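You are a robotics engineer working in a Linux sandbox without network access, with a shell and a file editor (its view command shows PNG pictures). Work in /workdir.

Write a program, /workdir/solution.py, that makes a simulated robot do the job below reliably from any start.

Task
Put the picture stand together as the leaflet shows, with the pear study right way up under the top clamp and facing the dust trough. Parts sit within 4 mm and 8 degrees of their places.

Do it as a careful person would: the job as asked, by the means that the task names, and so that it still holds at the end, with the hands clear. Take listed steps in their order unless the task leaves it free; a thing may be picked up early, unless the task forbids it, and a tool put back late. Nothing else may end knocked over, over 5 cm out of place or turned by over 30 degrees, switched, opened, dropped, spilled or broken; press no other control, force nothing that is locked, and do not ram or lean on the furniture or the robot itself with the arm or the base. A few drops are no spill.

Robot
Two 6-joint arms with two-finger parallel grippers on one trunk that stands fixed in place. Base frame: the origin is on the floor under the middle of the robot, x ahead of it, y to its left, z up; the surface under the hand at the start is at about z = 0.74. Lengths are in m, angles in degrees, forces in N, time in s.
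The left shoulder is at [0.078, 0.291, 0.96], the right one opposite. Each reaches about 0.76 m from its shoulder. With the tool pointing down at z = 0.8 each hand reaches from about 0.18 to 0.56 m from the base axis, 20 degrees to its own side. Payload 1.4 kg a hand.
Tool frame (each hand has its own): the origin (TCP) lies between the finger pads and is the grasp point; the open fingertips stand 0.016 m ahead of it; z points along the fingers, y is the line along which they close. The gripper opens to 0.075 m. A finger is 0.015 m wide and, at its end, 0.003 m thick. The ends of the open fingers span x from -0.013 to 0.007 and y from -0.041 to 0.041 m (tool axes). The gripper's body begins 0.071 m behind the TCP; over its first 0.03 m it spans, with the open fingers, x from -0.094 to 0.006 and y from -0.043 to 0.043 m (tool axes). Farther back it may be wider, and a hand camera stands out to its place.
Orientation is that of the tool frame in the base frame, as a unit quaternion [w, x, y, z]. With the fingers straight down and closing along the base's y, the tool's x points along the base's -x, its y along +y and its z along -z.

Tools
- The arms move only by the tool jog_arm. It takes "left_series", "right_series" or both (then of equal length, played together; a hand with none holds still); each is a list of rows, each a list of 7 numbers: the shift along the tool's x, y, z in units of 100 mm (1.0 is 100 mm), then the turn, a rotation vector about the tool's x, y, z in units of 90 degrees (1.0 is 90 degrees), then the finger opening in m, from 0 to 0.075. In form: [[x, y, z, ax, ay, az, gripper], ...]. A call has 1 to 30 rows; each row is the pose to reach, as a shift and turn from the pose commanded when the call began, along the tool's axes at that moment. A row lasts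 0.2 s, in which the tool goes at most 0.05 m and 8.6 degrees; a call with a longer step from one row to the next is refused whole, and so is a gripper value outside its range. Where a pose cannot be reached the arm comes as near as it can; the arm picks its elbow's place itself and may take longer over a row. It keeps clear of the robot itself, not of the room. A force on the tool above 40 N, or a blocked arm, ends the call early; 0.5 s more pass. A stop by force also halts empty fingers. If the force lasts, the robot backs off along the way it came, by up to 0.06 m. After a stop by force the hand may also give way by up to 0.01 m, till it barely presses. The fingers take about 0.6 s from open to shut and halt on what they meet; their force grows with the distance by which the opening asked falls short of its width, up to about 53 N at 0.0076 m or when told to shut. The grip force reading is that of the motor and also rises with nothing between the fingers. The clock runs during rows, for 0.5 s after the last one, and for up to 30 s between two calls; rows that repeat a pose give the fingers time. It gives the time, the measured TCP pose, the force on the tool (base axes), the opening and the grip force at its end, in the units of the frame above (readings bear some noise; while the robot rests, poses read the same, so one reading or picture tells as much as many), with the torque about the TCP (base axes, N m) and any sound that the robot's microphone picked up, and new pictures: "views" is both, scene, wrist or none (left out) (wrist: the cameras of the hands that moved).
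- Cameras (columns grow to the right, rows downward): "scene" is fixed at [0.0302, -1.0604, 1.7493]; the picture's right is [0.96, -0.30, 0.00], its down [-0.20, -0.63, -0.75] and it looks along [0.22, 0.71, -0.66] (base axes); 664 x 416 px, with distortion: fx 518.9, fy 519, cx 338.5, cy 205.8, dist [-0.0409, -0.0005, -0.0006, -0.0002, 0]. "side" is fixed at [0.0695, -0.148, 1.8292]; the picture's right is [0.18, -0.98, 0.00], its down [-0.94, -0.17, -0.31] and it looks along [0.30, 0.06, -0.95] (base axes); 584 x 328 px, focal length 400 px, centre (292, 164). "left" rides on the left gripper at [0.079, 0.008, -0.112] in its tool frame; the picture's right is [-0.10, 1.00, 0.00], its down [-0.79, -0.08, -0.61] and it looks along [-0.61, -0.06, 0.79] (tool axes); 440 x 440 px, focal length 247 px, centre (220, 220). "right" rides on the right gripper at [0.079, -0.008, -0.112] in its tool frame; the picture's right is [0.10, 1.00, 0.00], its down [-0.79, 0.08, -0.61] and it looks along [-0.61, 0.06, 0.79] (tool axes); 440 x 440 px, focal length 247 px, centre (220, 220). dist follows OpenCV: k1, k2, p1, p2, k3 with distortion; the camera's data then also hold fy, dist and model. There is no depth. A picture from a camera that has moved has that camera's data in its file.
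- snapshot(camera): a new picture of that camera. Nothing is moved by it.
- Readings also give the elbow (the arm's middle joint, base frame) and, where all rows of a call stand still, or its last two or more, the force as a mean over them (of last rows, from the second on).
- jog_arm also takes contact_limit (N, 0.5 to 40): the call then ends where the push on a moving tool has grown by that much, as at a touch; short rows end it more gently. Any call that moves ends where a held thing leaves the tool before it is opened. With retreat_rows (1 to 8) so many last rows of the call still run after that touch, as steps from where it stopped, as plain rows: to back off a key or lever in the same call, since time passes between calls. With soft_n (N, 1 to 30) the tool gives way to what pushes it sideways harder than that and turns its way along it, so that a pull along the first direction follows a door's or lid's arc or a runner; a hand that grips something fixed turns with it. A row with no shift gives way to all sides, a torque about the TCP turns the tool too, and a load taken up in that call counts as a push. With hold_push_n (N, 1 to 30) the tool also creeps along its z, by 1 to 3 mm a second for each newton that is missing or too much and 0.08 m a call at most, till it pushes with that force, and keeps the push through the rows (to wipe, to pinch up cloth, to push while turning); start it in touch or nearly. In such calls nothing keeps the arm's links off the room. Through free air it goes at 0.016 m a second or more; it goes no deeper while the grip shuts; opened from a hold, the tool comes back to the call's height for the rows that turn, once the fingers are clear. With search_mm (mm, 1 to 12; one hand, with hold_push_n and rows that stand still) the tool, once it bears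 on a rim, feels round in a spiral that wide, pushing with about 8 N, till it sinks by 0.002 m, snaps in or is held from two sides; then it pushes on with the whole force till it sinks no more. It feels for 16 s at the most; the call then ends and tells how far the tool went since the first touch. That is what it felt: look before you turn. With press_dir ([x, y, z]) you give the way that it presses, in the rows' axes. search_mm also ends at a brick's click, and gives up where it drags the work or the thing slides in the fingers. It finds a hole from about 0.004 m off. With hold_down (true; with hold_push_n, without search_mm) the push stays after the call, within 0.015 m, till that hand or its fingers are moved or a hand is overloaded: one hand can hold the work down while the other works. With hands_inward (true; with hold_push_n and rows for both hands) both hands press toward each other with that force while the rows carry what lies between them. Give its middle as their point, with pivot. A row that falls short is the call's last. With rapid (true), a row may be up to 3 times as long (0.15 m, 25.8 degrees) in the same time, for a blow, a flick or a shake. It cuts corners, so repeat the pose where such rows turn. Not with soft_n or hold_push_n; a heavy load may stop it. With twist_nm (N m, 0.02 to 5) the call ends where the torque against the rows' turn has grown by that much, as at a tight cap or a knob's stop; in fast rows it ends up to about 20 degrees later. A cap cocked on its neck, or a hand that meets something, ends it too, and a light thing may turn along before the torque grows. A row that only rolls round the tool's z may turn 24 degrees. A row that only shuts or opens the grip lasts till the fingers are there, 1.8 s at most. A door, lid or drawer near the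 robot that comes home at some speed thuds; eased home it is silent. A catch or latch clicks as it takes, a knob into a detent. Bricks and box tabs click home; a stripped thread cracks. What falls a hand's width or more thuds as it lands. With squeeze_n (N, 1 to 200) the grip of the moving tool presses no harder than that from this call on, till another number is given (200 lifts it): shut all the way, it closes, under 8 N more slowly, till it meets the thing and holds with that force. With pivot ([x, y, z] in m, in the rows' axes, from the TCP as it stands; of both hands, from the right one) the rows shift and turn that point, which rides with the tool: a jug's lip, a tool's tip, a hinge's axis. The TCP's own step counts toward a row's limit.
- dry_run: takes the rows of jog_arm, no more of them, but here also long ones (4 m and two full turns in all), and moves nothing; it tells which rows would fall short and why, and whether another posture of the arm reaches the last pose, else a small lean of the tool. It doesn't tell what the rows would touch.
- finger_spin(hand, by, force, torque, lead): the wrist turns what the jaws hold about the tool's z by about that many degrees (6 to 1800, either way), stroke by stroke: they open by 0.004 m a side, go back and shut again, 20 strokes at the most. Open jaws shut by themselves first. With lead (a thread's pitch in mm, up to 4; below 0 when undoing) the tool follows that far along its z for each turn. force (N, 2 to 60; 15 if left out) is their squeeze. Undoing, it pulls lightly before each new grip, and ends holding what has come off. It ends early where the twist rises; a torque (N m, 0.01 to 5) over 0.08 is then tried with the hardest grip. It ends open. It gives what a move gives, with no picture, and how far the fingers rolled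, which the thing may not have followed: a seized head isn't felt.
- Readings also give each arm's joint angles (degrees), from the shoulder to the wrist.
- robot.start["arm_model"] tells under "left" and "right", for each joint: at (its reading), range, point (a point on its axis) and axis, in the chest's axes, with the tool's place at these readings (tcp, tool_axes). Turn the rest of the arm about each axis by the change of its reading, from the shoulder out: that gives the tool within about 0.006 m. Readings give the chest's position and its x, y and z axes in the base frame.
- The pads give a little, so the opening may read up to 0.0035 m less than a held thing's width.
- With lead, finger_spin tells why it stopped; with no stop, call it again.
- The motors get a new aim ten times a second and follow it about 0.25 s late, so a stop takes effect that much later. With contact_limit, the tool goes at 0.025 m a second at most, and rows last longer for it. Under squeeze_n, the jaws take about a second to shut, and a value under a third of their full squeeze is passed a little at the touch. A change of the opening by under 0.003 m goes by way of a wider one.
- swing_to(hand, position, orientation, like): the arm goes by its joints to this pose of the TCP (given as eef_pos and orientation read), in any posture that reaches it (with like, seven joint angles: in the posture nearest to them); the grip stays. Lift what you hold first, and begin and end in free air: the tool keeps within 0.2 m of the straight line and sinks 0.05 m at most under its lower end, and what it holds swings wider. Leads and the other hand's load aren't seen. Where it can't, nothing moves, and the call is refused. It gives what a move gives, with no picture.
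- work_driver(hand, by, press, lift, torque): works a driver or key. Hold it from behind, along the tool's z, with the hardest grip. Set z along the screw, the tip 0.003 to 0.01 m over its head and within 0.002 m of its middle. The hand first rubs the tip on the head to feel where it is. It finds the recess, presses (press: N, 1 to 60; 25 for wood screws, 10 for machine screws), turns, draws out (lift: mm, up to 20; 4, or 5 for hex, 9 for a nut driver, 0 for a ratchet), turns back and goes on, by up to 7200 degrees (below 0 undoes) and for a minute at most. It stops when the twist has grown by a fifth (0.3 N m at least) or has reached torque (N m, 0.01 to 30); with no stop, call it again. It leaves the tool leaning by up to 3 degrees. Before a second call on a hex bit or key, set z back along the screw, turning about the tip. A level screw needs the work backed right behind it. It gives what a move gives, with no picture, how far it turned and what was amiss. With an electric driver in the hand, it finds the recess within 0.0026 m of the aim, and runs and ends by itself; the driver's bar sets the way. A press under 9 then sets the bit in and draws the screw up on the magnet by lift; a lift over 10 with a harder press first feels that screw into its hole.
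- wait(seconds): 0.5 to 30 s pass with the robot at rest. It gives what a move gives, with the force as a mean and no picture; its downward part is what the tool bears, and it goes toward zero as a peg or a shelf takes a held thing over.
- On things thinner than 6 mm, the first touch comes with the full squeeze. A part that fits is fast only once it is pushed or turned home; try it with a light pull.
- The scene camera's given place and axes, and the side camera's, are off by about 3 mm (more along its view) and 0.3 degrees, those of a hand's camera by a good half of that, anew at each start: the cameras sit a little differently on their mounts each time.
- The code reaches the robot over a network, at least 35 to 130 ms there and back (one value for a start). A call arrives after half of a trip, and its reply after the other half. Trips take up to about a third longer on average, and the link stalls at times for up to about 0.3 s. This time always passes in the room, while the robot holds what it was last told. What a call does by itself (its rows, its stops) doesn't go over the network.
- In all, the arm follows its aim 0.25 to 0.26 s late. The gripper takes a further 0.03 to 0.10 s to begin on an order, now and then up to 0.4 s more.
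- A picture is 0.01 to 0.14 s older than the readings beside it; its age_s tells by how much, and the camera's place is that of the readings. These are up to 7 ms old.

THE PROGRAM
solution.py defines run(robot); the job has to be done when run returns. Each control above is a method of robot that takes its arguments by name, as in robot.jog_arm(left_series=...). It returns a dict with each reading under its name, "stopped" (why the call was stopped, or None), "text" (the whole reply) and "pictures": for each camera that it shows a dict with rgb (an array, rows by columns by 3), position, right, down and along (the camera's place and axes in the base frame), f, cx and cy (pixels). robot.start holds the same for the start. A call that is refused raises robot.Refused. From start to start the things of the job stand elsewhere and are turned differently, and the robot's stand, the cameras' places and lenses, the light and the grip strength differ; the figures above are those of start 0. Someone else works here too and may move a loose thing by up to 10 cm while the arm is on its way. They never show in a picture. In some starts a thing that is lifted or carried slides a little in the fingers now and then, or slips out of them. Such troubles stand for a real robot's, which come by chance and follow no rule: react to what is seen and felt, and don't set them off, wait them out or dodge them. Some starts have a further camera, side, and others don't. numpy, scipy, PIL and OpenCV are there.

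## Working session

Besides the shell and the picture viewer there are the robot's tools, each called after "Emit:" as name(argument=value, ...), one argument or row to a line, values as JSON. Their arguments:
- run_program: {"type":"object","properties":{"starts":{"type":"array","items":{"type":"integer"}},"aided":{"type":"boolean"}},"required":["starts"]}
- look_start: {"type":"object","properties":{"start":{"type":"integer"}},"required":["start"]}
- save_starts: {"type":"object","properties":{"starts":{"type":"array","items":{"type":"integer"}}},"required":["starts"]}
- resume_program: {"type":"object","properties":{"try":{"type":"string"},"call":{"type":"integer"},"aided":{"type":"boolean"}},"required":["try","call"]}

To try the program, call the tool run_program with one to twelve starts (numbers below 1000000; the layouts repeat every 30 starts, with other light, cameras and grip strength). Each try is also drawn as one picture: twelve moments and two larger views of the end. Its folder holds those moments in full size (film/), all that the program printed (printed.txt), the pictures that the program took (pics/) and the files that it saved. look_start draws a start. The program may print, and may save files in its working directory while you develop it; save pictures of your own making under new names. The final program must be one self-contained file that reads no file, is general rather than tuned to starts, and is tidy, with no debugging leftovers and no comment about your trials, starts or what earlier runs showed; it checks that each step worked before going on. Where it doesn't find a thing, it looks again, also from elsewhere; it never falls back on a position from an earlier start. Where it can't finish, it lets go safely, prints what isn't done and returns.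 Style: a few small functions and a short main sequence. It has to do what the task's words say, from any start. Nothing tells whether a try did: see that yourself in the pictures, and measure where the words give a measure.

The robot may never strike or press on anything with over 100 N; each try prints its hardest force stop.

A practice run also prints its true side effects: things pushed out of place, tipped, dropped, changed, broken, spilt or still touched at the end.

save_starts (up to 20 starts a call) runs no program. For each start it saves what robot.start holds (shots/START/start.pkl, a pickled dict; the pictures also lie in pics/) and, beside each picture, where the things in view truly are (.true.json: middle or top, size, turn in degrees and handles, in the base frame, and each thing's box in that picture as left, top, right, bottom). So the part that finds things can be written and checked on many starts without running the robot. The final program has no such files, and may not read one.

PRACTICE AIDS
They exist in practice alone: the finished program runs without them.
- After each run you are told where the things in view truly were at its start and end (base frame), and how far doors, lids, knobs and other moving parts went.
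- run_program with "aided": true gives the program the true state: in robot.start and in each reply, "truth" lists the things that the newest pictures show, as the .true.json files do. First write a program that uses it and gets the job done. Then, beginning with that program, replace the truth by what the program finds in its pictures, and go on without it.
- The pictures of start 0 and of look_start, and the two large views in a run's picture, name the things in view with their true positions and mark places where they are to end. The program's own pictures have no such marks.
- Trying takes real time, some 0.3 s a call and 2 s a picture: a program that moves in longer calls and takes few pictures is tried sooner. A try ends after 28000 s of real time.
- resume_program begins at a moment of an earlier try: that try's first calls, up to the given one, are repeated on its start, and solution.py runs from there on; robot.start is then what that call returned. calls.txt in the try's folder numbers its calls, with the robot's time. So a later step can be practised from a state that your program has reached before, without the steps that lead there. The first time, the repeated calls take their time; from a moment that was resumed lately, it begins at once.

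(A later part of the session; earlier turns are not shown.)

```bash
cd /workdir && cat src/p5*.py
```

```text
# ---------------------------------------------------------------- the parts and how to hold them

PAD, FINGER_ROOM, HOVER, LIFT = 0.007, 0.018, 0.01, 0.05
FINGERTIP = np.array([0.0005, 0, 0.016])
STAND_OFF, CLEAR = slide(Z, [-0.04, -0.025])
PARKED, AHEAD = np.array([-60.0, 0, 95, 80, 90, 0]), np.array([0.0, -10, 95, 80, 90, 0])
HANDOVER_COST = 4


class Part(Thing):
    """A loose thing, with its seat on the foot and the ways in which a hand can hold it.

    tips: the points that meet the stand first; depth: how far it goes down from there;
    slant, aside: its turn about x and y (degrees) and its shift along them as it meets the stand;
    holds: a closing axis, the values of x, y and z at which the pads may lie, and a penalty;
    slides: how far it may slide down alone; rack: what it stands in at first, and where. Lengths in mm.
    """

    def __init__(self, name, shape, weight, seat, depth, tips, slant, aside, holds, symmetry=1, slides=0, rack=()):
        super().__init__(name, shape, *rack)
        self.seats = shift(np.array(seat) * MM) @ turn(Z, np.arange(symmetry) * 360 / symmetry)
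        self.depth, self.tips, self.slides = depth * MM, np.array(tips) * MM, slides * MM
        self.slant, self.aside = np.r_[0 * Z, slant, 0] * DEG, np.r_[aside, 0] * MM
        self.toe = self.tips[-1] if slant[0] else self.tips.mean(0)
        self.weight, self.grasp, self.lost_at = weight, None, None
        squares = {"x": turn(Z, -90), "y": np.eye(4), "z": turn(X, 90)}
        tilts = (turn(Y, np.arange(0, 360, 15))[:, None] @ turn(Z, [0, 180]) @ slide(Z, -PAD)).reshape(-1, 4, 4)
        pads, penalties = zip(*((shift(np.array(spot) * MM) @ squares[axis], penalty)
                                for axis, *values, penalty in holds for spot in product(*values)))
        grasps = np.vstack([pad @ tilts for pad in pads])
        clear = self.clears(grasps, self.width(grasps) + FINGER_ROOM) & self.clears(grasps @ STAND_OFF, 0)
        self.grasps, self.penalties = grasps[clear], np.repeat(penalties, len(tilts))[clear]

    @property
    def racked(self):
        return self.shape in (UPRIGHT, STUDY) and self.grasp is None

    def lose(self):
        self.lost_at = np.r_[apply(self.pose, self.shape.bounds).mean(0)[:2], BOARD_TOP]
        self.put(None)

    def clears(self, tools, opening, gap=4 * MM):
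        balls = hand_balls(opening)
        return (box_distance(self.shape.boxes, apply(tools, balls[..., :3])) - balls[..., 3]).min(-1) > gap

    def aslant(self, shares=1):
        return shift(self.toe) @ twist(np.multiply.outer(shares, self.slant)) @ shift(-self.toe)

    def tipped(self, degrees):
        return shift(self.toe) @ turn(Y, degrees) @ shift(-self.toe)

    def lifted(self, lean):
        return slide(Z, LIFT * (1 + abs(lean) / 20)) @ self.pose @ self.aslant()

    def choose(self, grasp):
        """Notes that a grasp is being tried, so that later plans prefer other ones."""
        distance, angle = apart(grasp, self.grasps)
        self.penalties = self.penalties + 2 * np.exp(-(distance / 0.05) ** 2 - (angle / 40) ** 2)
        return grasp

    def width(self, grasps):
        """How much of the part lies between the pads."""
        points = np.array(list(product([0], np.arange(-0.026, 0.026, 0.5 * MM), (PAD, PAD + 2 * MM))))
        return 2 * np.abs(points[:, 1] * (box_distance(self.shape.boxes, apply(grasps, points)) < 0.1 * MM)).max(-1)

    def gripped(self, arm, grasp, lean=0):
        return -2 * MM < arm.opening - self.width(grasp) < (3 + abs(lean) / 6) * MM

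    def square(self, lean=0):
        """Takes the held part to lie flat between the pads, if it is still there."""
        if not self.gripped(self.parent, self.grasp, lean):
            raise Trouble(f"the {self.name} has left the fingers")
        self.local = twist(untwist(self.local @ self.grasp) * [1, 0, 1, 0, 1, 0]) @ inv(self.grasp)

    def slid(self):
        """The poses to which the held part may have slid down between the pads."""
        across = self.parent.pose[:3, 1]
        poses = slide(np.cross(across, np.cross(across, Z)), np.arange(0, 0.2, 0.012)) @ self.pose
        return poses[box_distance(self.shape.boxes, (inv(poses) @ self.parent.pose)[:, :3, 3]) < 0.012]

    def hooks(self):
        """Tool poses, in the part's frame, with the shut fingertips down beside it or in one of its hollows."""
        up, shape = self.pose[2, :3], self.shape
        depth = min(6 * MM, np.ptp(shape.corners @ up) / 2)
        tips = (shape.points + 9 * MM * (shape.outward - up) - depth * up)[shape.outward @ up > 0.7]
        tools = shift(RANDOM.choice(tips, 100000)) @ random_poses(0, 0, 100000) @ shift(-FINGERTIP)
        tools = tools[tools[:, :3, 2] @ up < -0.7]
        return tools[self.clears(tools, 0, MM) & self.clears(tools @ slide(Z, -6 * MM), 0, MM)]

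    def shoved(self, tool, way):
        """The pose into which fingertips would shove the lying part."""
        tip = (tool @ shift(FINGERTIP))[:3, 3]
        lever = (tip - self.pose[:3, 3]) * (X + Y)
        return twist(np.r_[tip + way, np.cross(lever, way) / (lever @ lever + 0.055 ** 2)]) @ shift(-tip) @ self.pose

    def holding_costs(self):
        return self.penalties + 10 * norm((self.grasps @ slide(Z, PAD))[:, :3, 3] - self.shape.bounds.mean(0))


def stand_parts(board):
    """The parts in the leaflet's order."""
    along, heights, rarely = (-95, -65, -35, 0, 35, 65, 95), (-10, 25, 55, 85, 115, 145, 178), 15
    uprights = [Part(f"{side} upright", UPRIGHT, 0.45, (30, y, 52), 36, [(0, 0, -30)], (-4, 4), (-3, -3),
                     [("x", [0], [0], heights, 0), ("x", [0], (-5, 5), heights, rarely),
                      ("y", [0], [0], heights, 0), ("y", (-5, 5), [0], heights, rarely)],
                     symmetry=4, rack=(board, (105, rack, 34)))
                for side, y, rack in (("right", -85, 220), ("left", 85, 310))]
    return uprights + [
        Part("ledge", LEDGE, 1.5, (21, 0, 68), 184, [(9, -85, -10), (9, 85, -10)], (0, -6), (-3, 0),
             [("x", [0], along, (-7, 2, 7), 0), ("x", [0], along, (-11, 11), 4), ("z", (-20, 20), along, [0], 0)], slides=77),
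        Part("dust trough", TROUGH, 1.1, (-38, 0, 27), 6, [(0, -90, -11), (0, 90, -11)], (-1, 2), (-3, -3),
             [("x", (-18.5, 0, 18.5), (-75, -35, 0, 35, 75), [8], 0), ("y", [0], (-88.5, 88.5), [8], 0),
              ("x", [0], (-75, 0, 75), [-8], 0), ("z", (-18.5, 18.5), (-75, 0, 75), [0], 0)], symmetry=2),
        Part("pear study", STUDY, 1.2, (8, 0, 135), 8, [(0, -90, -65), (0, 90, -65)], (-2.5, -1), (0, -9),
             [("x", [0], (-75, -45, -20, 0, 20, 45, 75), (-50, -25, 0, 25, 43, 51), 0),
              ("x", [0], (-88, 88), range(-50, 51, 25), rarely), ("x", [0], range(-75, 76, 25), (-63, 63), rarely)],
             rack=(board, (80, -265, 69))),
        Part("top clamp", CLAMP, 1.3, (21, 0, 200), 42, [(9, -85, 0), (9, 85, 0)], (0, -6), (-3, 0),
             [("x", [0], along, (2, 7, 12), 0), ("x", [0], along, (-1, 15), 4), ("z", (-20, 20), (-100, -70, 70, 100), [7], 0)])]


def leaning(degrees):
    """A hand's turn about its fingertips that raises one finger and lowers the other."""
    return slide(Z, 0.022) @ turn(X, degrees) @ slide(Z, -0.022)


# ---------------------------------------------------------------- planning

def strain(margin, gap):
    """The cost of coming near the arm's limits or near an obstacle."""
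    return np.where((margin > 2) & (gap > MM), 6 / np.abs(margin) + 5 * MM / (np.abs(gap) + 1e-9), np.inf)


class Planner:
    """Knows where the arms and things are, and works out grasps, routes and vantage points."""

    def __init__(self, robot):
        self.arms = []
        self.arms += [Arm(robot, name, self.arms) for name in ("left", "right")]
        self.board = Thing("work board", BOARD)
        self.foot = Thing("foot", FOOT, self.board, (20, 0, 0))
        self.parts = stand_parts(self.board)
        self.scenery = [Thing("leaflet", LEAFLET, self.board, (160, 0, -10)), Thing("table", TABLE, at=0 * Z), Thing("trunk", TRUNK, at=0 * Z)]
        self.scenery[0].local = self.scenery[0].local @ turn(Y, 30)
        self.meetings = random_poses([0.28, -0.1, 0.9], [0.42, 0.1, 1.08], 500)

    @property
    def things(self):
        return [self.board, self.foot] + [part for part in self.parts if part.local is not None]

    @property
    def stand(self):
        return [thing for thing in self.things if self.foot in thing.chain()]

    def other(self, arm):
        return self.arms[arm is self.arms[0]]

    def seat(self, part, pose):
        return min(self.foot.pose @ part.seats, key=lambda seat: apart(seat, pose)[1])

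    def misfit(self, part):
        """Where the part's tips are, as seen from where they first meet the stand."""
        return apply(part.pose, part.tips) - apply(slide(Z, part.depth) @ self.seat(part, part.pose), part.tips)

    def over_seat(self, part):
        return norm(self.misfit(part)[:, :2]).max() < 0.02

    def entered(self, part):
        aside, sunk = norm(self.misfit(part)[:, :2]), -self.misfit(part)[:, 2]
        return aside.max() < 0.01 and sunk.mean() > min(0.45 * part.depth, 5 * MM) and sunk.min() > 0.4 * sunk.mean()

    def seated(self, part):
        return (part.parent is self.foot and norm(self.misfit(part).mean(0) + part.depth * Z) < 4 * MM
                and apart(self.seat(part, part.pose), part.pose)[1] < (2.3 if part.shape is STUDY else 7.5))

    def balls(self, arm, q, opening=None, without=()):
        """Balls that fill an arm and what it holds."""
        centres, radii = arm_balls(arm.true_links(q), arm.opening if opening is None else opening)
        for part in self.parts:
            if part.parent is arm and part not in without:
                grid = np.array(list(product(*(np.linspace(a, b, int((b - a) / 0.026) + 2) for a, b in part.shape.bounds.T))))
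                centres = np.concatenate([centres, apply(arm.true_links(q)[3] @ part.local, grid)], -2)
                radii = np.r_[radii, np.zeros(len(grid))]
        return centres, radii

    def clearance(self, arm, q, opening=None, without=(), beside=None, snug=1):
        """The least gap between an arm and all else; gaps at the fingertips count `snug` times."""
        (centres, radii), other = self.balls(arm, q, opening, without), self.other(arm)
        opening, beside = arm.opening if opening is None else opening, other.q if beside is None else beside
        distances = [thing.distance(centres) for thing in self.scenery + self.things if thing not in without and not thing.held]
        return np.min([((np.min(distances, 0) - radii) * np.where(radii < 4 * MM, snug, 1)).min(-1),
                       ball_gap(centres, radii, *self.balls(other, beside, None, without)),
                       2 * leeway(arm.links(q), opening, other.links(beside))], 0)

    def rate(self, arm, part, poses, grasps, rest, beside=PARKED, shut=False):
        """The cost, for each grasp, of taking or leaving a part at rest and of holding it in other poses."""
        q, margin = arm.reach(np.array([rest @ grasps @ away for away in (STAND_OFF, np.eye(4))] + [pose @ grasps for pose in poses]))
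        margin, gap = np.minimum(margin[0] + 2, margin[1:].min(0)), np.zeros(len(grasps))
        if (fit := margin > 2).any():
            openings = part.width(grasps[fit]) + FINGER_ROOM * (np.arange(len(q)) < 2)[:, None]
            gap[fit] = self.clearance(arm, q[:, fit], 0 if shut else openings, [part], beside, snug=3).min(0)
        return strain(margin, gap)

    def placing_costs(self, arm, part, grasps):
        """Costs by release pose and grasp, and those poses; some parts may slide the last bit."""
        costs, releases = [], []
        for seat, short in product(self.foot.pose @ part.seats, np.arange(0, part.slides + MM, 7 * MM)):
            heights = np.linspace(short, part.depth + 3 * HOVER, 5)
            poses = slide(Z, heights) @ seat @ part.aslant(heights > part.depth)
            costs.append(self.rate(arm, part, poses, grasps, poses[0]) + 50 * short)
            releases.append(poses[0])
        awkward = 15 * norm(grasps[:, None, :3, 3] - part.tips).max(1) + 20 * np.abs(grasps[:, 2, 1])
        return np.array(costs) + awkward, releases

    def meeting_margins(self, arm, grasps):
        return arm.reach(self.meetings[:, None] @ grasps)[1]

    @staticmethod
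    def hand_gaps(part, grasps, grasp):
        """The gaps between hands at each of the grasps and a hand at the one grasp."""
        ones, other = (hand_balls(part.width(g) + FINGER_ROOM) for g in (grasps, grasp))
        return ball_gap(apply(grasps, ones[..., :3]), other[:, 3], apply(grasp, other[:, :3]), other[:, 3])

    def onward_costs(self, arm, part, grasps):
        """What it takes to seat a part from each grasp, by way of the other hand if need be."""
        costs = np.minimum(self.placing_costs(arm, part, grasps)[0].min(0), 4 * HANDOVER_COST)
        theirs = self.placing_costs(self.other(arm), part, part.grasps)[0].min(0) + part.penalties + HANDOVER_COST
        useful = [k for k in np.argsort(theirs)[:25] if theirs[k] < costs.min() + 3]
        mine = self.meeting_margins(arm, grasps) > 8 if useful else None
        for k in useful:
            meet = (mine & (self.meeting_margins(self.other(arm), part.grasps[k]) > 8)).sum(0) > 2
            apart_enough = self.hand_gaps(part, grasps, part.grasps[k]) > 0.016
            costs = np.where(meet & apart_enough, np.minimum(costs, theirs[k]), costs)
        return costs

    def plan_pick(self, part):
        """The best arm, grasp and lean with which to take a part up, if there are any."""
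        options = [(np.inf,)]
        leans = [4] if part.racked else [10, 20, 28, 36] if part.shape is STUDY else [6, 12]
        for lean, arm in product([0, *np.outer(leans, [-1, 1]).flat], self.arms):
            costs = self.rate(arm, part, [part.pose, part.lifted(lean)], part.grasps @ leaning(lean), part.pose)
            costs += part.holding_costs() + lean ** 2 / 16
            hopeful = costs < min(options, key=first)[0]
            if lean and hopeful.any():
                hopeful[hopeful] = part.clears(part.grasps[hopeful] @ leaning(lean), part.width(part.grasps[hopeful]) + FINGER_ROOM, 0)
            if hopeful.any():
                costs = costs[hopeful] + self.onward_costs(arm, part, part.grasps[hopeful])
                options.append((costs.min(), arm, part.grasps[hopeful][costs.argmin()], lean))
        if len(options) > 1: log("approach", *(lambda c, a, g, l: (round(float(c), 1), a.name, describe(g), "lean", l))(*min(options, key=first)))  # DEV
        return min(options, key=first)[1:]

    def plan_drag(self, part):
        """For a part that no hand can take: an arm whose shut fingers can shove it, and their first and last pose."""
        start, others, hooks = part.pose, [thing for thing in self.things if thing is not part], part.hooks()
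        for length, heading, arm in product((0.045, 0.08), turn(Z, np.arange(0, 360, 45))[:, :3, 0], self.arms):
            head_on = inv(start) @ shift(0.016 * rotate(turn(Z, [-45, 45]), heading)) @ start
            tools, pull = hooks[~part.clears(head_on[:, None] @ hooks, 0, 0).any(0)], slide(heading, length)
            costs = self.rate(arm, part, [pull @ start], tools, start, shut=True) + 20 * (start @ tools)[:, 2, 2]
            if costs.min(initial=np.inf) == np.inf:
                continue
            tool = start @ tools[costs.argmin()]
            part.put(dropped(part.shape, part.shoved(tool, (length - 5 * MM) * heading), others), self.board)
            helps = part.pose[2, 3] < start[2, 3] + 3 * MM and part.pose[0, 3] > min(start[0, 3], 0.26) and self.plan_pick(part)
            log("drag", arm.name, describe(tools[costs.argmin()]), round(costs.min(), 1), pull[:3, 3] / MM, untwist(inv(start) @ part.pose) / spread(1, 1), bool(helps))  # DEV
            part.put(start, self.board)
            if helps:
                return arm, tool, pull @ tool
        raise Trouble(f"no hand can take the {part.name}")

    def plan_handover(self, part):
        """Where a held part is to meet the other hand, and that hand's grasp."""
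        giver, taker, held = part.parent, self.other(part.parent), inv(part.local)
        gaps = self.hand_gaps(part, part.grasps, held)
        grasps, gaps, holding = (values[gaps > 0.01] for values in (part.grasps, gaps, part.holding_costs()))
        q, margin = giver.reach(self.meetings @ held)
        giving = strain(margin, self.clearance(giver, q, beside=PARKED) - 0.02)
        costs = giving[:, None] + self.onward_costs(taker, part, grasps) + holding
        rough = costs + strain(self.meeting_margins(taker, grasps), gaps)
        options = []
        for k in np.argsort(rough.min(1))[:40]:
            some = np.argsort(rough[k])[:20]
            rated = costs[k, some] + self.rate(taker, part, [], grasps[some], self.meetings[k], q[k])
            options.append((rated.min(), self.meetings[k], grasps[some[rated.argmin()]]))
        cost, meeting, grasp = min(options, key=first)
        if cost == np.inf:
            raise Trouble(f"the hands cannot pass the {part.name}")
        log("plan_handover", part.name, round(cost, 1), describe(grasp))  # DEV
        return meeting, part.choose(grasp)

    def route(self, arm, goal):
        """Joint angles along a clear way to the goal, by two waypoints that are bred from random ones."""
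        def curves(vias, count):
            t = (1 - np.cos(np.linspace(0, np.pi, count)))[:, None] / 2
            return (1 - t) ** 3 * arm.q + 3 * t * (1 - t) * ((1 - t) * vias[:, :1] + t * vias[:, 1:]) + t ** 3 * goal

        ends = np.minimum(self.clearance(arm, np.array([arm.q, goal])), 0.03) - 2 * MM
        kept = np.array([np.linspace(arm.q, goal, 4)[1:3], [arm.q, goal]])
        for generation, width in enumerate((1, 30, 20, 10) + (50, 35, 25, 15, 5) * 3):
            vias, sizes = kept[RANDOM.integers(len(kept), size=40 if generation else 1)], width * RANDOM.random((1, 2, 1))
            turned = vias + sizes * RANDOM.normal(size=vias.shape)
            shifted = shift(5 * MM * width * RANDOM.normal(size=(len(vias), 2, 3))) @ arm.links(vias if width < 30 else np.array([arm.q, goal]))[3]
            vias = np.vstack([kept, turned, arm.solve(shifted)[0]])
            vias = np.clip(vias, arm.limits[0] + [0, 0, 24, 2, 14, 2], arm.limits[1] - [0, 0, 10, 2, 14, 2])
            paths = curves(vias, 36)
            steps = norm(np.diff(apply(arm.links(paths)[3], HAND_BALLS[[6, -1], :3]), axis=1)).max(-1)
            gone, gaps = np.c_[np.zeros(len(vias)), steps.cumsum(1)], self.clearance(arm, paths)
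            wanted = np.minimum(np.minimum(ends[0] + 0.12 * gone, ends[1] + 0.12 * (gone[:, -1:] - gone)), 0.028)
            lack = (np.maximum(wanted - gaps, 0) / (np.maximum(wanted, 0) + 4 * MM)).max(1)
            order = np.argsort(5 * lack + gone[:, -1] + 10 * np.maximum(wanted - gaps, 0).mean(1))
            kept, lack = vias[order[:5]], lack[order[0]]
            if lack <= 0.02 * generation:
                break
        if lack > 0.2: log("route", arm.name, lack, generation, ends / MM)  # DEV
        if lack > 0.5:
            raise Trouble(f"the {arm.name} arm finds no clear way")
        span = np.abs(np.diff(curves(kept, 36)[0], axis=0)).max(1).sum()
        return curves(kept, int(span / 5) + 3)[0, 1:]

    def sharpness(self, arm, q, points, steepness=-1):
        """How well the hand's camera would place a group of points, as an information matrix."""
        cameras = arm.true_links(q)[3] @ arm.mount
        eyes = cameras[:, None, :3, 3]
        rays, ranges = unit(points - eyes), norm(points - eyes)
        seen = lookup(open_field(arm, []), arm.pixels(apply(inv(cameras), points))) & (rays[..., 2] < -steepness)
        for thing in self.things + [PEDESTAL]:
            seen &= ~thing.hides(eyes, points)
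        centres, radii = self.other(arm).bulk()
        depths = rays @ np.swapaxes(centres - eyes, 1, 2)
        crossed = norm(centres - eyes)[:, None] ** 2 - depths ** 2 < (radii + 4 * MM) ** 2
        seen &= ~(crossed & (depths > 0) & (depths < ranges[..., None] + 0.05)).any(-1)
        weights = seen * seen.mean(1, keepdims=True) ** 2 / np.maximum(ranges, 0.2) ** 2 / len(points)
        return weights.sum(1)[:, None, None] * np.eye(3) - np.einsum("np,npi,npj->nij", weights, rays, rays)

    def vantage(self, arm, groups, sweep=(), steepness=0.25):
        """Joint angles from which a hand sees groups of points best, clear of the other arm's sweep."""
        count, other = int(5000 / (1 - steepness)), self.other(arm)
        aims = shift(np.vstack(groups).mean(0)) @ random_poses(-0.05, 0.05, count)
        aims = aims[aims[:, 2, 2] < -steepness]
        cameras = aims @ slide(Z, -RANDOM.uniform(0.18, 0.5, len(aims))) @ turn(X, -24)
        q, margin = arm.reach(cameras @ inv(arm.mount))
        q = np.vstack([arm.q, q[margin > 5][:700]])
        gaps = [self.clearance(arm, q)] + [ball_gap(*self.balls(arm, q), *self.balls(other, step)) for step in sweep]
        q = q[np.min(gaps, 0) > 0.04][:300]
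        if not len(q):
            raise Trouble(f"the {arm.name} hand finds no place to look from")
        merit = -0.006 * np.abs(q - arm.q).max(1)
        for points, weight in [(points, 1 / len(groups)) for points in groups] + [(edge_points([self.foot]), 0.3)]:
            known = 0.2 * np.eye(3) + 0.3 * bool(len(sweep)) * self.sharpness(other, other.q[None], points)
            merit += weight * np.linalg.slogdet(known + self.sharpness(arm, q, points, steepness))[1]
        return q[merit.argmax()]


def edge_points(things, near=None):
    """Some points just outside the things' edges: from all over, or those next to a place."""
    points = np.vstack([apply(thing.pose, thing.shape.points + MM * thing.shape.outward) for thing in things])
    if near is not None:
        points = points[np.argsort(norm(points - near))[:60]]
    return RANDOM.permutation(points)[:30]
```

```bash
cd /workdir && cat src/p6*.py
```

```text
# ---------------------------------------------------------------- finding things

FAINT, SEEN, SURE = 0.35, 0.43, 0.5  # shares of a thing's edges that the pictures bear out
AT_REST = spread(0.3, 0.5)
NEAR = [spread(1, 1), spread(2.5, 1.5)]
IN_HAND = [spread((slip, 1, slip), (0.3, slip, 0.3)) for slip in (1.5, 3, 3, 7, 7)] + [spread((5, 1, 3), (4, 3, 0.3))]


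class Watcher(Planner):
    """Keeps the poses of hands and things up to date with the cameras."""

    def __init__(self, robot):
        super().__init__(robot)
        self.robot, self.scene = robot, Eye("scene", robot.start["pictures"]["scene"])

    def travel(self, arm, q):
        if np.abs(q - arm.q).max() > 1.5:
            arm.follow(self.route(arm, q))

    def park(self):
        """Takes the empty hands out of the way; one may have to wait for the other."""
        empty = [arm for arm in self.arms if arm.grip]
        with suppress(Trouble):
            self.travel(empty[0], PARKED)
        for arm in empty[::-1]:
            self.travel(arm, PARKED)

    def photograph(self, eyes):
        reply = self.robot.wait(seconds=0.5)
        for arm in self.arms:
            arm.read(reply)
        return [View(eye, self.arms, self.robot.snapshot(camera=eye.name)["pictures"][eye.name]) for eye in eyes]

    def orient(self, view, unsure=None):
        """Finds a camera's pose from the things at rest; ignores them if they do not show clearly."""
        eye, things, start = view.eye, self.things, view.eye.pose
        landmarks, results = [thing for thing in things if not thing.held and unsure not in thing.chain()], []
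        while len(results) < 4 and not any(share > 0.68 for share, _ in results):
            align_eye(view, things, landmarks)
            refine([view], things, {eye: (start, eye.pose_doubt())}, landmarks)
            results.append((support([view], things, landmarks), eye.pose))
            eye.pose = start
        share, eye.pose = max(results, key=first)
        log("orient", eye.name, np.round([r[0] for r in results], 2), untwist(inv(start) @ eye.pose) / spread(1, 1))  # DEV
        if share < SURE:
            eye.pose, view.ignored = start, landmarks

    def look(self, eyes, subject=None, slacks=NEAR, guesses=()):
        """Takes pictures and fits the hands' poses to them, and a subject's within one of its slacks."""
        views, things = self.photograph(eyes), self.things
        priors = {eye: (eye.pose, eye.pose_doubt()) for eye in eyes}
        for view in views:
            self.orient(view, subject)
        for thing in things[1:]:
            priors[thing] = self.seat(thing, thing.pose) if self.seated(thing) else thing.pose, np.diag(AT_REST ** 2)
        if subject:
            starts = [(subject.pose, slack) for slack in slacks] + [(guess, IN_HAND[3]) for guess in guesses]
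            fits = [(*match(views, things, subject, guess, slack), slack, guess) for guess, slack in starts]
            *_, pose, slack, guess = max(fits, key=lambda fit: fit[0] - 2 * fit[3][0] / MM)
            log("match", [(int(f[0]), round(float(f[1]), 2)) for f in fits])  # DEV
            subject.put(pose, subject.parent)
            priors[subject] = guess, np.diag(slack ** 2)
        places = {part: part.local for part in self.parts if part is not subject and not self.seated(part)}
        for node, doubt in refine(views, things, priors).items():
            if node in self.arms:
                node.learn(node.q, node.pose, doubt)
            elif node in places:
                node.local = places[node]
        for view in views:
            view.eye = copy(view.eye)
        keep(self, views, subject)  # DEV
        return views

    def spot_board(self):
        """Tries to find the board, and all that has its place on it, in the scene camera."""
        self.board.put(np.eye(4))
        tops = [(apply(thing.pose, thing.shape.points[top]), thing.shape.along[top])
                for thing in (self.board, self.foot) for top in [thing.shape.outward[:, 2] > 0]]
        poses = twist(RANDOM.uniform([0.3, -0.45, BOARD_TOP, 0, 0, -0.4], [0.6, 0.3, BOARD_TOP, 0, 0, 0.4], (60000, 6)))
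        views, slack, results = self.photograph([self.scene]), spread((10, 10, 0.01), (0.001, 0.001, 2)), []
        guesses = distinct(likeliest(views[0], poses, *map(np.vstack, zip(*tops))), 5)
        for _ in range(12):
            self.board.put(guesses.pop() if guesses else max(results, key=first)[1] @ twist(RANDOM.normal(0, slack)))
            for _ in range(3):
                refine(views, self.things, {self.board: (self.board.pose, np.diag(slack ** 2))})
            results.append((support(views, self.things, self.things), self.board.pose))
        share, self.board.local = max(results, key=first)
        log("board", np.round([r[0] for r in results], 2), untwist(self.board.pose) / spread(1, 1))  # DEV
        return share > 0.6

    def survey(self):
        for posture in (PARKED, AHEAD) * 2:
            if self.spot_board():
                return self.find()
            for arm in self.arms:
                arm.follow(np.linspace(arm.q, posture, 20))
        raise Trouble("the work board is not to be seen")

    def overview(self, place=None):
        """Pictures of one place or of the whole work place: two from each free hand and one from the scene camera."""
        patch, views = np.array(list(product(np.linspace(-0.18, 0.18, 6), np.linspace(-0.18, 0.18, 7), [0.03]))), []
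        for arm, y in product([arm for arm in self.arms if arm.grip], (0.15, 0.3)):
            with suppress(Trouble):
                if not views or views[-1].eye.name != arm.name:
                    self.park()
                    arm.set_grip(WIDE_OPEN)
                if place is None:
                    points = apply(self.board.pose, patch - 0.05 * X - arm.sign * y * Y)
                else:
                    points = 0.7 * patch + RANDOM.normal(place, [0.04, 0.04, 0])
                self.travel(arm, self.vantage(arm, [points], steepness=0.7))
                views += self.look([arm])
        return views + self.look([self.scene])

    def accept(self, views, known, thing, pose):
        """Places a thing if the pictures bear the pose out; plain shapes are easily mimicked and must show well."""
        twin = copy(thing)
        twin.put(pose)
        weights = edge_weights(views, known + [twin], [twin])[0]
        evidence = (weights - 0.45).sum() * presence(views, known + [twin], [twin])
        log("identify", thing.name, [("", int((weights - 0.45).sum()), round(float(weights.mean()), 2)), int(evidence)], untwist(pose) / spread(1, 1))  # DEV
        if evidence < 32 or weights.mean() < (0.55 if len(thing.shape.boxes) > 1 else 0.72):
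            return None
        thing.put(pose, self.board)
        return thing

    def identify(self, views, doubted, any_way_up, guesses=lambda views: []):
        """Places the one of the doubted things that fits the pictures best, if any does, and gives it."""
        known = [thing for thing in self.things if set(doubted).isdisjoint(thing.chain())]
        options = [(thing, rest @ shift(-thing.shape.bounds.mean(0)))
                   for thing in doubted for rest in thing.shape.rests[:None if any_way_up else 1]]
        views = [view.without(known) for view in views]
        edges = stray_edges(views, [thing for thing in known if thing.shape is STUDY] + self.scenery)
        fits = [match_lying(views, known, thing, rest, spot)
                for thing, rest in options for spot in sightings(edges, rotate(rest, thing.shape.corners))]
        fits += [match_lying(views, known, *options[0], pose @ inv(options[0][1]), 0) for pose in guesses(views)]
        for option in options * 3:
            fits.append(match_lying(views, known, *option, max(fits, key=first)[-1]))
        for roll in (0, 180, -25, 25, 0):
            fits.append(match_lying(views, known, *max(fits, key=first)[1:], roll))
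        _, thing, rest, spot = max(fits, key=first)
        return self.accept(views, known, thing, spot @ rest)

    def seek(self, part):
        """Looks for a part around where it was lost; it may lie or lean anyhow, or be in its seat."""
        def guesses(views):
            places = RANDOM.normal(part.lost_at, 0.07, (25, 3))
            return [self.foot.pose @ part.seats[0]] + [tumbled(views, part.shape, place) for place in places]

        if self.identify(self.overview(part.lost_at), [part], True, guesses) and self.over_seat(part):
            part.put(part.pose, self.foot)

    def find(self):
        """Looks the work place over until the places of the foot and of all parts are known."""
        loose = [self.foot] + [part for part in self.parts if part.parent in (None, self.board) and not part.racked]
        for attempt in range(3):
            for part in self.parts:
                if part.local is None and part.lost_at is not None:
                    self.seek(part)
            views = self.overview()
            shares = {thing: 0 if thing.local is None else presence(views, self.things, [thing]) for thing in loose}
            log("presence", [(t.name[-6:], round(float(s), 2)) for t, s in shares.items() if s])  # DEV
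            doubted = [thing for thing in shares if shares[thing] < SURE]
            while doubted and (found := self.identify(views, doubted, any_way_up=attempt > 0)):
                doubted.remove(found)
            keep(self, views)  # DEV
            missing = [thing for thing in doubted if shares[thing] < FAINT]
            if not missing:
                return
        raise Trouble(f"the {missing[0].name} is not to be seen")
```

```bash
cd /workdir && cat src/p7*.py
```

```text
# ---------------------------------------------------------------- putting together

class Fitter(Watcher):
    """Takes the parts up and seats them."""

    def move(self, arm, pose):
        self.travel(arm, arm.reach(pose)[0])

    def watch(self, arm, groups, *poses):
        """Brings the other hand to where it sees groups of points while this one goes through poses."""
        sweep = np.vstack([np.linspace(arm.q, arm.reach(pose)[0], 3) for pose in poses])
        self.travel(self.other(arm), self.vantage(self.other(arm), groups, sweep))

    def surround(self, things):
        """Brings the empty hands, the nearer one first, to where they see the things from two sides."""
        for arm in sorted(self.arms, key=lambda arm: apart(arm.pose, things[0].pose)[0]):
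            if arm.grip:
                self.watch(self.other(arm), [edge_points([thing]) for thing in things], self.other(arm).pose)

    def confirm(self, views, subjects, least=FAINT):
        log("presence", subjects[0].name, round(presence(views, self.things, subjects), 2))  # DEV
        if presence(views, self.things, subjects) < least:
            raise Trouble(f"the {subjects[0].name} is not where it should be")

    @staticmethod
    def grasp(arm, part, grasp, lean=0):
        """Closes a hand that stands before a part on it."""
        before, tool = part.pose @ grasp @ np.array([CLEAR, np.eye(4)]) @ leaning(lean)
        arm.settle(before, 3 * MM)
        arm.settle(tool, 2 * MM)
        log("grasp error", untwist(inv(tool) @ arm.pose) / spread(1, 1))  # DEV
        if apart(arm.pose, tool)[0] > 8 * MM:
            raise Trouble(f"something keeps the fingers off the {part.name}")
        arm.set_grip(0)
        log("closed", arm.opening, untwist(inv(tool) @ arm.pose) / spread(1, 1))  # DEV
        if not part.gripped(arm, grasp, lean):
            raise Trouble(f"the fingers missed the {part.name}")
        part.put(part.pose, arm)
        part.grasp = grasp
        part.square(lean)
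        arm.load = part.weight * Z, apply(part.local, part.shape.bounds).mean(0)
        arm.relax()

    def check_hold(self, part, and_stand=False):
        """Looks how a part sits in the fingers."""
        part.square()
        arm, expected, slid = part.parent, part.pose, part.slid()
        views = self.look(self.arms, part, IN_HAND)
        if presence(views, self.things, [part]) < SURE:
            views = self.look(self.arms, part, IN_HAND, slid)
        log("in hand", untwist(part.local @ part.grasp) / spread(1, 1), part.parent.opening)  # DEV
        if (sunk := (expected - part.pose)[2, 3]) > 0.02:
            arm.glide(slide(Z, sunk) @ arm.pose)
            raise Trouble(f"the {part.name} has slid far in the fingers")
        if (about := self.wrong_way(views, part)) is not None:
            part.local, part.grasp = part.local @ about, about @ part.grasp
            raise Trouble(f"the {part.name} is the other way round")
        self.confirm(views, [part])
        if and_stand:
            self.confirm(views, self.stand)

    def wrong_way(self, views, part):
        """The half turn, if any, by which a held part differs from what it was taken for when it lay."""
        if part.shape is STUDY:
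            return picture_turn(*np.vstack([view.face_colours(part) for view in views]).T)
        if part.shape not in (LEDGE, CLAMP):
            return None
        pose = part.pose
        kept, turned = (match(views, self.things, part, guess, IN_HAND[1])[0] for guess in pose @ turn(Z, [0, 180]))
        log("facing", int(kept - turned))  # DEV
        part.put(pose, part.parent)
        return turn(Z, 180) if turned > kept + 15 else None

    def let_go(self, arm):
        arm.relax()
        arm.grip, arm.load = min(arm.opening + FINGER_ROOM, WIDE_OPEN), NO_LOAD
        arm.relax()
        arm.glide(arm.pose @ STAND_OFF)
        retreats = arm.pose @ np.array([np.eye(4), *CLEAR @ leaning([-16, -8, 0, 8, 16])])
        q, margin = arm.reach(retreats)
        arm.glide(retreats[strain(margin, self.clearance(arm, q)).argmin()])

    def approach(self, arm, part, opening, tool, onward):
        """Brings a hand before a pose on a part, and looks with both hands just where the part is."""
        self.park()
        arm.set_grip(opening)
        self.move(arm, part.pose @ tool @ STAND_OFF)
        self.watch(arm, [edge_points([part])], part.pose @ tool, onward)
        self.confirm(self.look(self.arms, part), [part], SEEN)

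    def drag(self, part):
        """Shoves a part with the shut fingers to where a hand can take it."""
        arm, start, end = self.plan_drag(part)
        start, end = inv(part.pose) @ np.array([start, end])
        self.approach(arm, part, MM, start, part.pose @ end)
        arm.settle(part.pose @ start @ slide(Z, -0.015))
        arm.glide(part.pose @ start, 4 * MM)
        log("hooked", untwist(inv(part.pose @ start) @ arm.pose) / spread(1, 1))  # DEV
        arm.glide(part.pose @ end, 4 * MM, push=1.5 * rotate(part.pose, unit((end - start)[:3, 3])))
        log("dragged", rotate(part.pose, (end - start)[:3, 3]) / MM, (arm.pose - part.pose @ end)[:3, 3] / MM)  # DEV
        arm.relax()
        arm.glide(arm.pose @ STAND_OFF)
        part.lose()

    def pick(self, part):
        if not (plan := self.plan_pick(part)):
            return self.drag(part)
        arm, grasp, lean = plan
        tool = part.choose(grasp) @ leaning(lean)
        self.approach(arm, part, part.width(grasp) + FINGER_ROOM, tool, part.lifted(lean) @ tool)
        self.grasp(arm, part, grasp, lean)
        if not self.entered(part):
            arm.glide(part.lifted(lean) @ inv(part.local), 0.008)
            self.check_hold(part)

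    def hand_over(self, part):
        giver, taker = part.parent, self.other(part.parent)
        meeting, grasp = self.plan_handover(part)
        self.move(giver, meeting @ inv(part.local))
        taker.set_grip(part.width(grasp) + FINGER_ROOM)
        self.watch(giver, [edge_points([part])], giver.pose)
        self.check_hold(part)
        self.move(taker, part.pose @ grasp @ STAND_OFF)
        self.look([taker])
        self.grasp(taker, part, grasp)
        self.let_go(giver)

    def lean(self, part):
        """How far the tops of the uprights are off their places, if the part goes over them."""
        tops = [(upright.pose - self.seat(upright, upright.pose)) @ np.r_[UPRIGHT.bounds[1] * Z, 1] for upright in self.parts[:2]]
        return np.mean(tops, 0)[:3] * (X + Y) * (part.shape in (LEDGE, CLAMP))

    def tools(self, part, offsets, slants=0):
        """Tool poses that hold a part's tips at offsets from where they meet the stand, more or less aslant."""
        return self.seat(part, part.pose) @ shift(part.depth * Z + offsets) @ part.aslant(slants) @ inv(part.local)

    def line_up(self, part, release):
        """Brings a part over its seat, and the other hand to where it can watch."""
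        self.move(part.parent, slide(Z, part.depth + 3 * HOVER) @ self.seat(part, release) @ part.aslant() @ inv(part.local))
        openings = np.vstack([edge_points(self.stand, tip) for tip in apply(part.pose, part.tips)])
        self.watch(part.parent, [edge_points([part]), openings], release @ inv(part.local))
        self.check_hold(part, and_stand=True)

    def feel_in(self, part):
        """Sets a part down aslant beside its place, wags it across till it drops in, and rights it."""
        arm, aside = part.parent, part.aside
        beyond, wag = -3 * MM * np.sign(aside), MM * np.cross(unit(aside), Z)
        arm.settle(self.tools(part, aside + HOVER * Z, 1), points=apply(part.local, part.tips))
        log("before look", self.misfit(part).ravel() / MM)  # DEV
        self.check_hold(part, and_stand=True)
        middle = self.lean(part)
        log("after look", self.misfit(part).ravel() / MM, "lean", middle / MM)  # DEV
        arm.settle(self.tools(part, middle + aside + 5 * MM * Z, 1), points=apply(part.local, part.tips))
        arm.glide(self.tools(part, middle + aside - MM * Z, 1), 2 * MM)
        log("touch", self.misfit(part).ravel() / MM)  # DEV
        t = np.linspace(0, 1, 25)[:, None]
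        self.rub(part, middle + aside * (1 - t) + beyond * t + 3 * wag * np.sin(6 * np.pi * t) - MM * Z, 1)
        log("swept", self.misfit(part).ravel() / MM)  # DEV
        t, sunk = t[::2], max((self.tools(part, 0 * Z, 1) @ part.local - part.pose)[2, 3], MM)
        depths = np.minimum(sunk + t * min(2 * sunk, 0.01), part.depth)
        self.rub(part, middle + beyond * (1 - t) + wag * np.sin(4 * np.pi * t) - depths * Z, 1 - t[:, 0])
        log("righted", self.misfit(part).ravel() / MM)  # DEV

    def rub(self, part, offsets, slants=0, press=2):
        """Moves a part's tips through offsets, pressing them down (N) and pushing them along."""
        push = press * (rotate(part.pose, 0.5 * unit(np.gradient(offsets, axis=0) * (X + Y))) - Z)
        path = part.parent.reach(self.tools(part, offsets, slants))[0]
        part.parent.follow(path, push, apply(part.local, part.toe)[0])

    def enter(self, part):
        for _ in range(4):
            self.feel_in(part)
            self.check_hold(part)
            log("seen", self.misfit(part).ravel() / MM, untwist(inv(self.seat(part, part.pose)) @ part.pose)[3:] / DEG)  # DEV
            if self.entered(part):
                return
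            part.parent.glide(slide(Z, 0.015) @ part.parent.pose, 5 * MM)
        raise Trouble(f"the {part.name} does not go in")

    def lower(self, part, short):
        """Lowers a part that has entered, in stages, easing off where it binds."""
        arm, bottom = part.parent, short - part.depth
        for _ in range(3 + int(-bottom / 0.025)):
            height = max(self.misfit(part)[:, 2].mean() - 0.025, bottom)
            arm.glide(self.tools(part, height * Z), 4 * MM, push=-Z * (height == -part.depth), at=apply(part.local, part.tips).mean(0))
            log("down", self.misfit(part).ravel() / MM, "wanted", round(height / MM))  # DEV
            if self.misfit(part)[:, 2].max() > height + 7 * MM:
                arm.relax()
                part.square()
                self.look(self.arms, part, IN_HAND)
                if part.shape is CLAMP:
                    self.gather(part)
            elif height == bottom:
                return

    def gather(self, clamp):
        """Sways the clamp so that its lips catch the picture; makes way for a picture that has tipped too far."""
        self.check_seat(study := self.parts[-2])
        if not self.seated(study):
            clamp.parent.glide(self.tools(clamp, 3 * HOVER * Z), 4 * MM)
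            self.set_down(clamp)
            self.fit(study)
            raise Trouble(f"the {study.name} had tipped")
        sway = np.outer(np.sin(np.linspace(0, 2 * np.pi, 25)), -5 * MM * X)
        self.rub(clamp, sway + (self.misfit(clamp)[:, 2].mean() - 3 * MM) * Z)
        log("gathered", self.misfit(clamp).ravel() / MM)  # DEV

    def place(self, part, release):
        arm, short = part.parent, round((release - self.seat(part, release))[2, 3], 3)
        if not self.entered(part):
            self.line_up(part, release)
            self.enter(part)
        self.lower(part, short)
        part.put(self.seat(part, release), self.foot)
        self.let_go(arm)
        self.check_seat(part)

    def check_seat(self, part):
        """Looks whether a part that has left a hand is in its seat, has tipped, is stuck above it or has gone."""
        self.surround([part])
        views = self.look(self.arms, part, [AT_REST])
        seat, fits = self.seat(part, part.pose), []
        for guess in [*slide(Z, np.arange(0, part.depth + 4 * MM, 4 * MM)) @ seat, *seat @ part.tipped([0, -3.5, 3.5, -7])]:
            _, share, pose = match(views, self.things, part, guess, NEAR[1])
            fits.append((share + 0.06 * self.seated(part), pose))
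        share, pose = max(fits, key=first)
        part.put(pose, self.foot)
        log("seated", self.seated(part) * 1, round(share, 2), untwist(inv(seat) @ pose) / spread(1, 1), "foot", untwist(self.foot.local) / spread(1, 1))  # DEV
        if share < SURE:
            part.lose()

    def step(self, part):
        """Does what comes next for a part."""
        if part.local is None:
            return self.find()
        if not part.held:
            return self.pick(part)
        costs, releases = self.placing_costs(part.parent, part, inv(part.local)[None])
        log("placing cost", costs.min())  # DEV
        if not self.entered(part):
            self.travel(self.other(part.parent), PARKED)
            if costs.min() > 3 * HANDOVER_COST:
                return self.hand_over(part)
        self.place(part, releases[costs.argmin()])

    def recover(self, part):
        """Gets the hands clear after a trouble and looks for everything anew; a held part stays held."""
        holder = part.parent if part.held else None
        fallen = part.held and not part.gripped(holder, part.grasp)
        for arm in self.arms:
            with suppress(Trouble):
                if fallen or arm is not holder:
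                    self.let_go(arm)
                elif self.over_seat(part):
                    arm.glide(slide(Z, 2 * HOVER) @ arm.pose, 4 * MM)
        if fallen and self.over_seat(part):
            part.put(self.seat(part, part.pose), self.foot)
            self.check_seat(part)
        elif fallen:
            part.lose()
        elif holder:
            self.watch(holder, [edge_points([part])], holder.pose)
            self.check_hold(part)
        self.find()

    def fit(self, part):
        for _ in range(16):
            if self.seated(part):
                return
            try:
                self.step(part)
            except Trouble as trouble:
                print(f"Looking again: {trouble}.")
                log("TROUBLE", trouble)  # DEV
                with suppress(Trouble):
                    self.recover(part)
        raise Trouble(f"the {part.name} could not be seated")

    def inspect(self):
        """Looks whether all parts are still in the finished stand."""
        self.surround(self.parts)
        views = self.look(self.arms)
        for part in self.parts:
            self.confirm(views, [part])

    def set_down(self, part):
        """Lays a held part down, where there is room, as flat as the hand can."""
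        arm, count = part.parent, 20000
        self.park()
        tilts = np.linspace(0, 1, count)[:, None] ** 2 * RANDOM.normal(size=(count, 3))
        poses = part.shape.laid(np.c_[RANDOM.uniform([0.33, -0.5, 0], [0.48, 0.5, 0], (count, 3)), tilts])
        tools = slide(Z, BOARD_TOP + HOVER - part.shape.lowest(poses)) @ poses @ inv(part.local)
        q, margin = arm.reach(tools)
        tools = tools[margin > 15][self.clearance(arm, q[margin > 15], WIDE_OPEN) > 0.9 * HOVER]
        if not len(tools):
            raise Trouble(f"there is no room to lay the {part.name} down")
        self.move(arm, slide(Z, LIFT) @ tools[0])
        arm.glide(slide(Z, -HOVER) @ tools[0], 5 * MM)
        part.put(part.pose, self.board)
        self.let_go(arm)

    def finish(self):
        """Frees the hands, takes them away and tells what is not done."""
        for part in self.parts:
            if not self.seated(part):
                print(f"Not done: the {part.name} is not in its place.")
            if part.held:
                with suppress(Trouble):
                    self.set_down(part)
        with suppress(Trouble):
            self.park()


def run(robot):
    fitter = Fitter(robot)
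    try:
        fitter.survey()
        for part in fitter.parts:
            fitter.fit(part)
        fitter.inspect()
    except (Trouble, robot.Refused) as trouble:
        print(f"Giving up: {trouble}.")
    fitter.finish()
```

```bash
cd /workdir; cat dev/x_feel.py; cat dev/ed.py; cat dev/q
```

```text
_enter = Fitter.enter
def enter(self, part):
    for _ in range({TROUGH: 2, STUDY: 3}.get(part.shape, 0) if not STATE.get(part.name) else 0):
        STATE[part.name] = True
        self.feel_in(part)
        self.check_hold(part)
        log("seen", self.misfit(part).ravel() / MM)
        part.parent.glide(self.tools(part, 0.012 * Z), 5 * MM)
    _enter(self, part)
Fitter.enter = enter
import glob
def ed(n,*pairs):
    p=glob.glob(f'/workdir/src/p{n}*.py')[0] if isinstance(n,int) else n;s=open(p).read()
    for a,b in zip(pairs[::2],pairs[1::2]):
        if isinstance(a,tuple):
            i=s.index(a[0]);j=s.index(a[1],i) if a[1] else len(s);s=s[:i]+b+s[j:]
        else:
            assert s.count(a)==1,(s.count(a),a);s=s.replace(a,b)
    open(p,'w').write(s)
#!/bin/bash
for r in "$@"; do echo -n "## ${r##*start} "; grep -E "dropping|TROUBLE|identify|approach.*lean|dragged|seated|True$|closed|LINED|picture|STOPPED|Error|plan_hand" $r/log.txt | grep -vE "FORCED|${X:-zzz}" | tail -n +${F:-4} | sed -E 's/ z\[.*x\[[^]]*\]//; s/ [0-9]+s\]//; s/ +/ /g; s/\.[0-9]( |\])/\1/g; s/upright|pear |dust |top |the //g; s/identify/id/; s/TROUBLE/T/; s/is not where it should be/absent/; s/ foot .*//; s/\[\(.., //' | cut -c1-${W:-70} | head -${N:-22} | tr '\n' ';'; echo; done
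```

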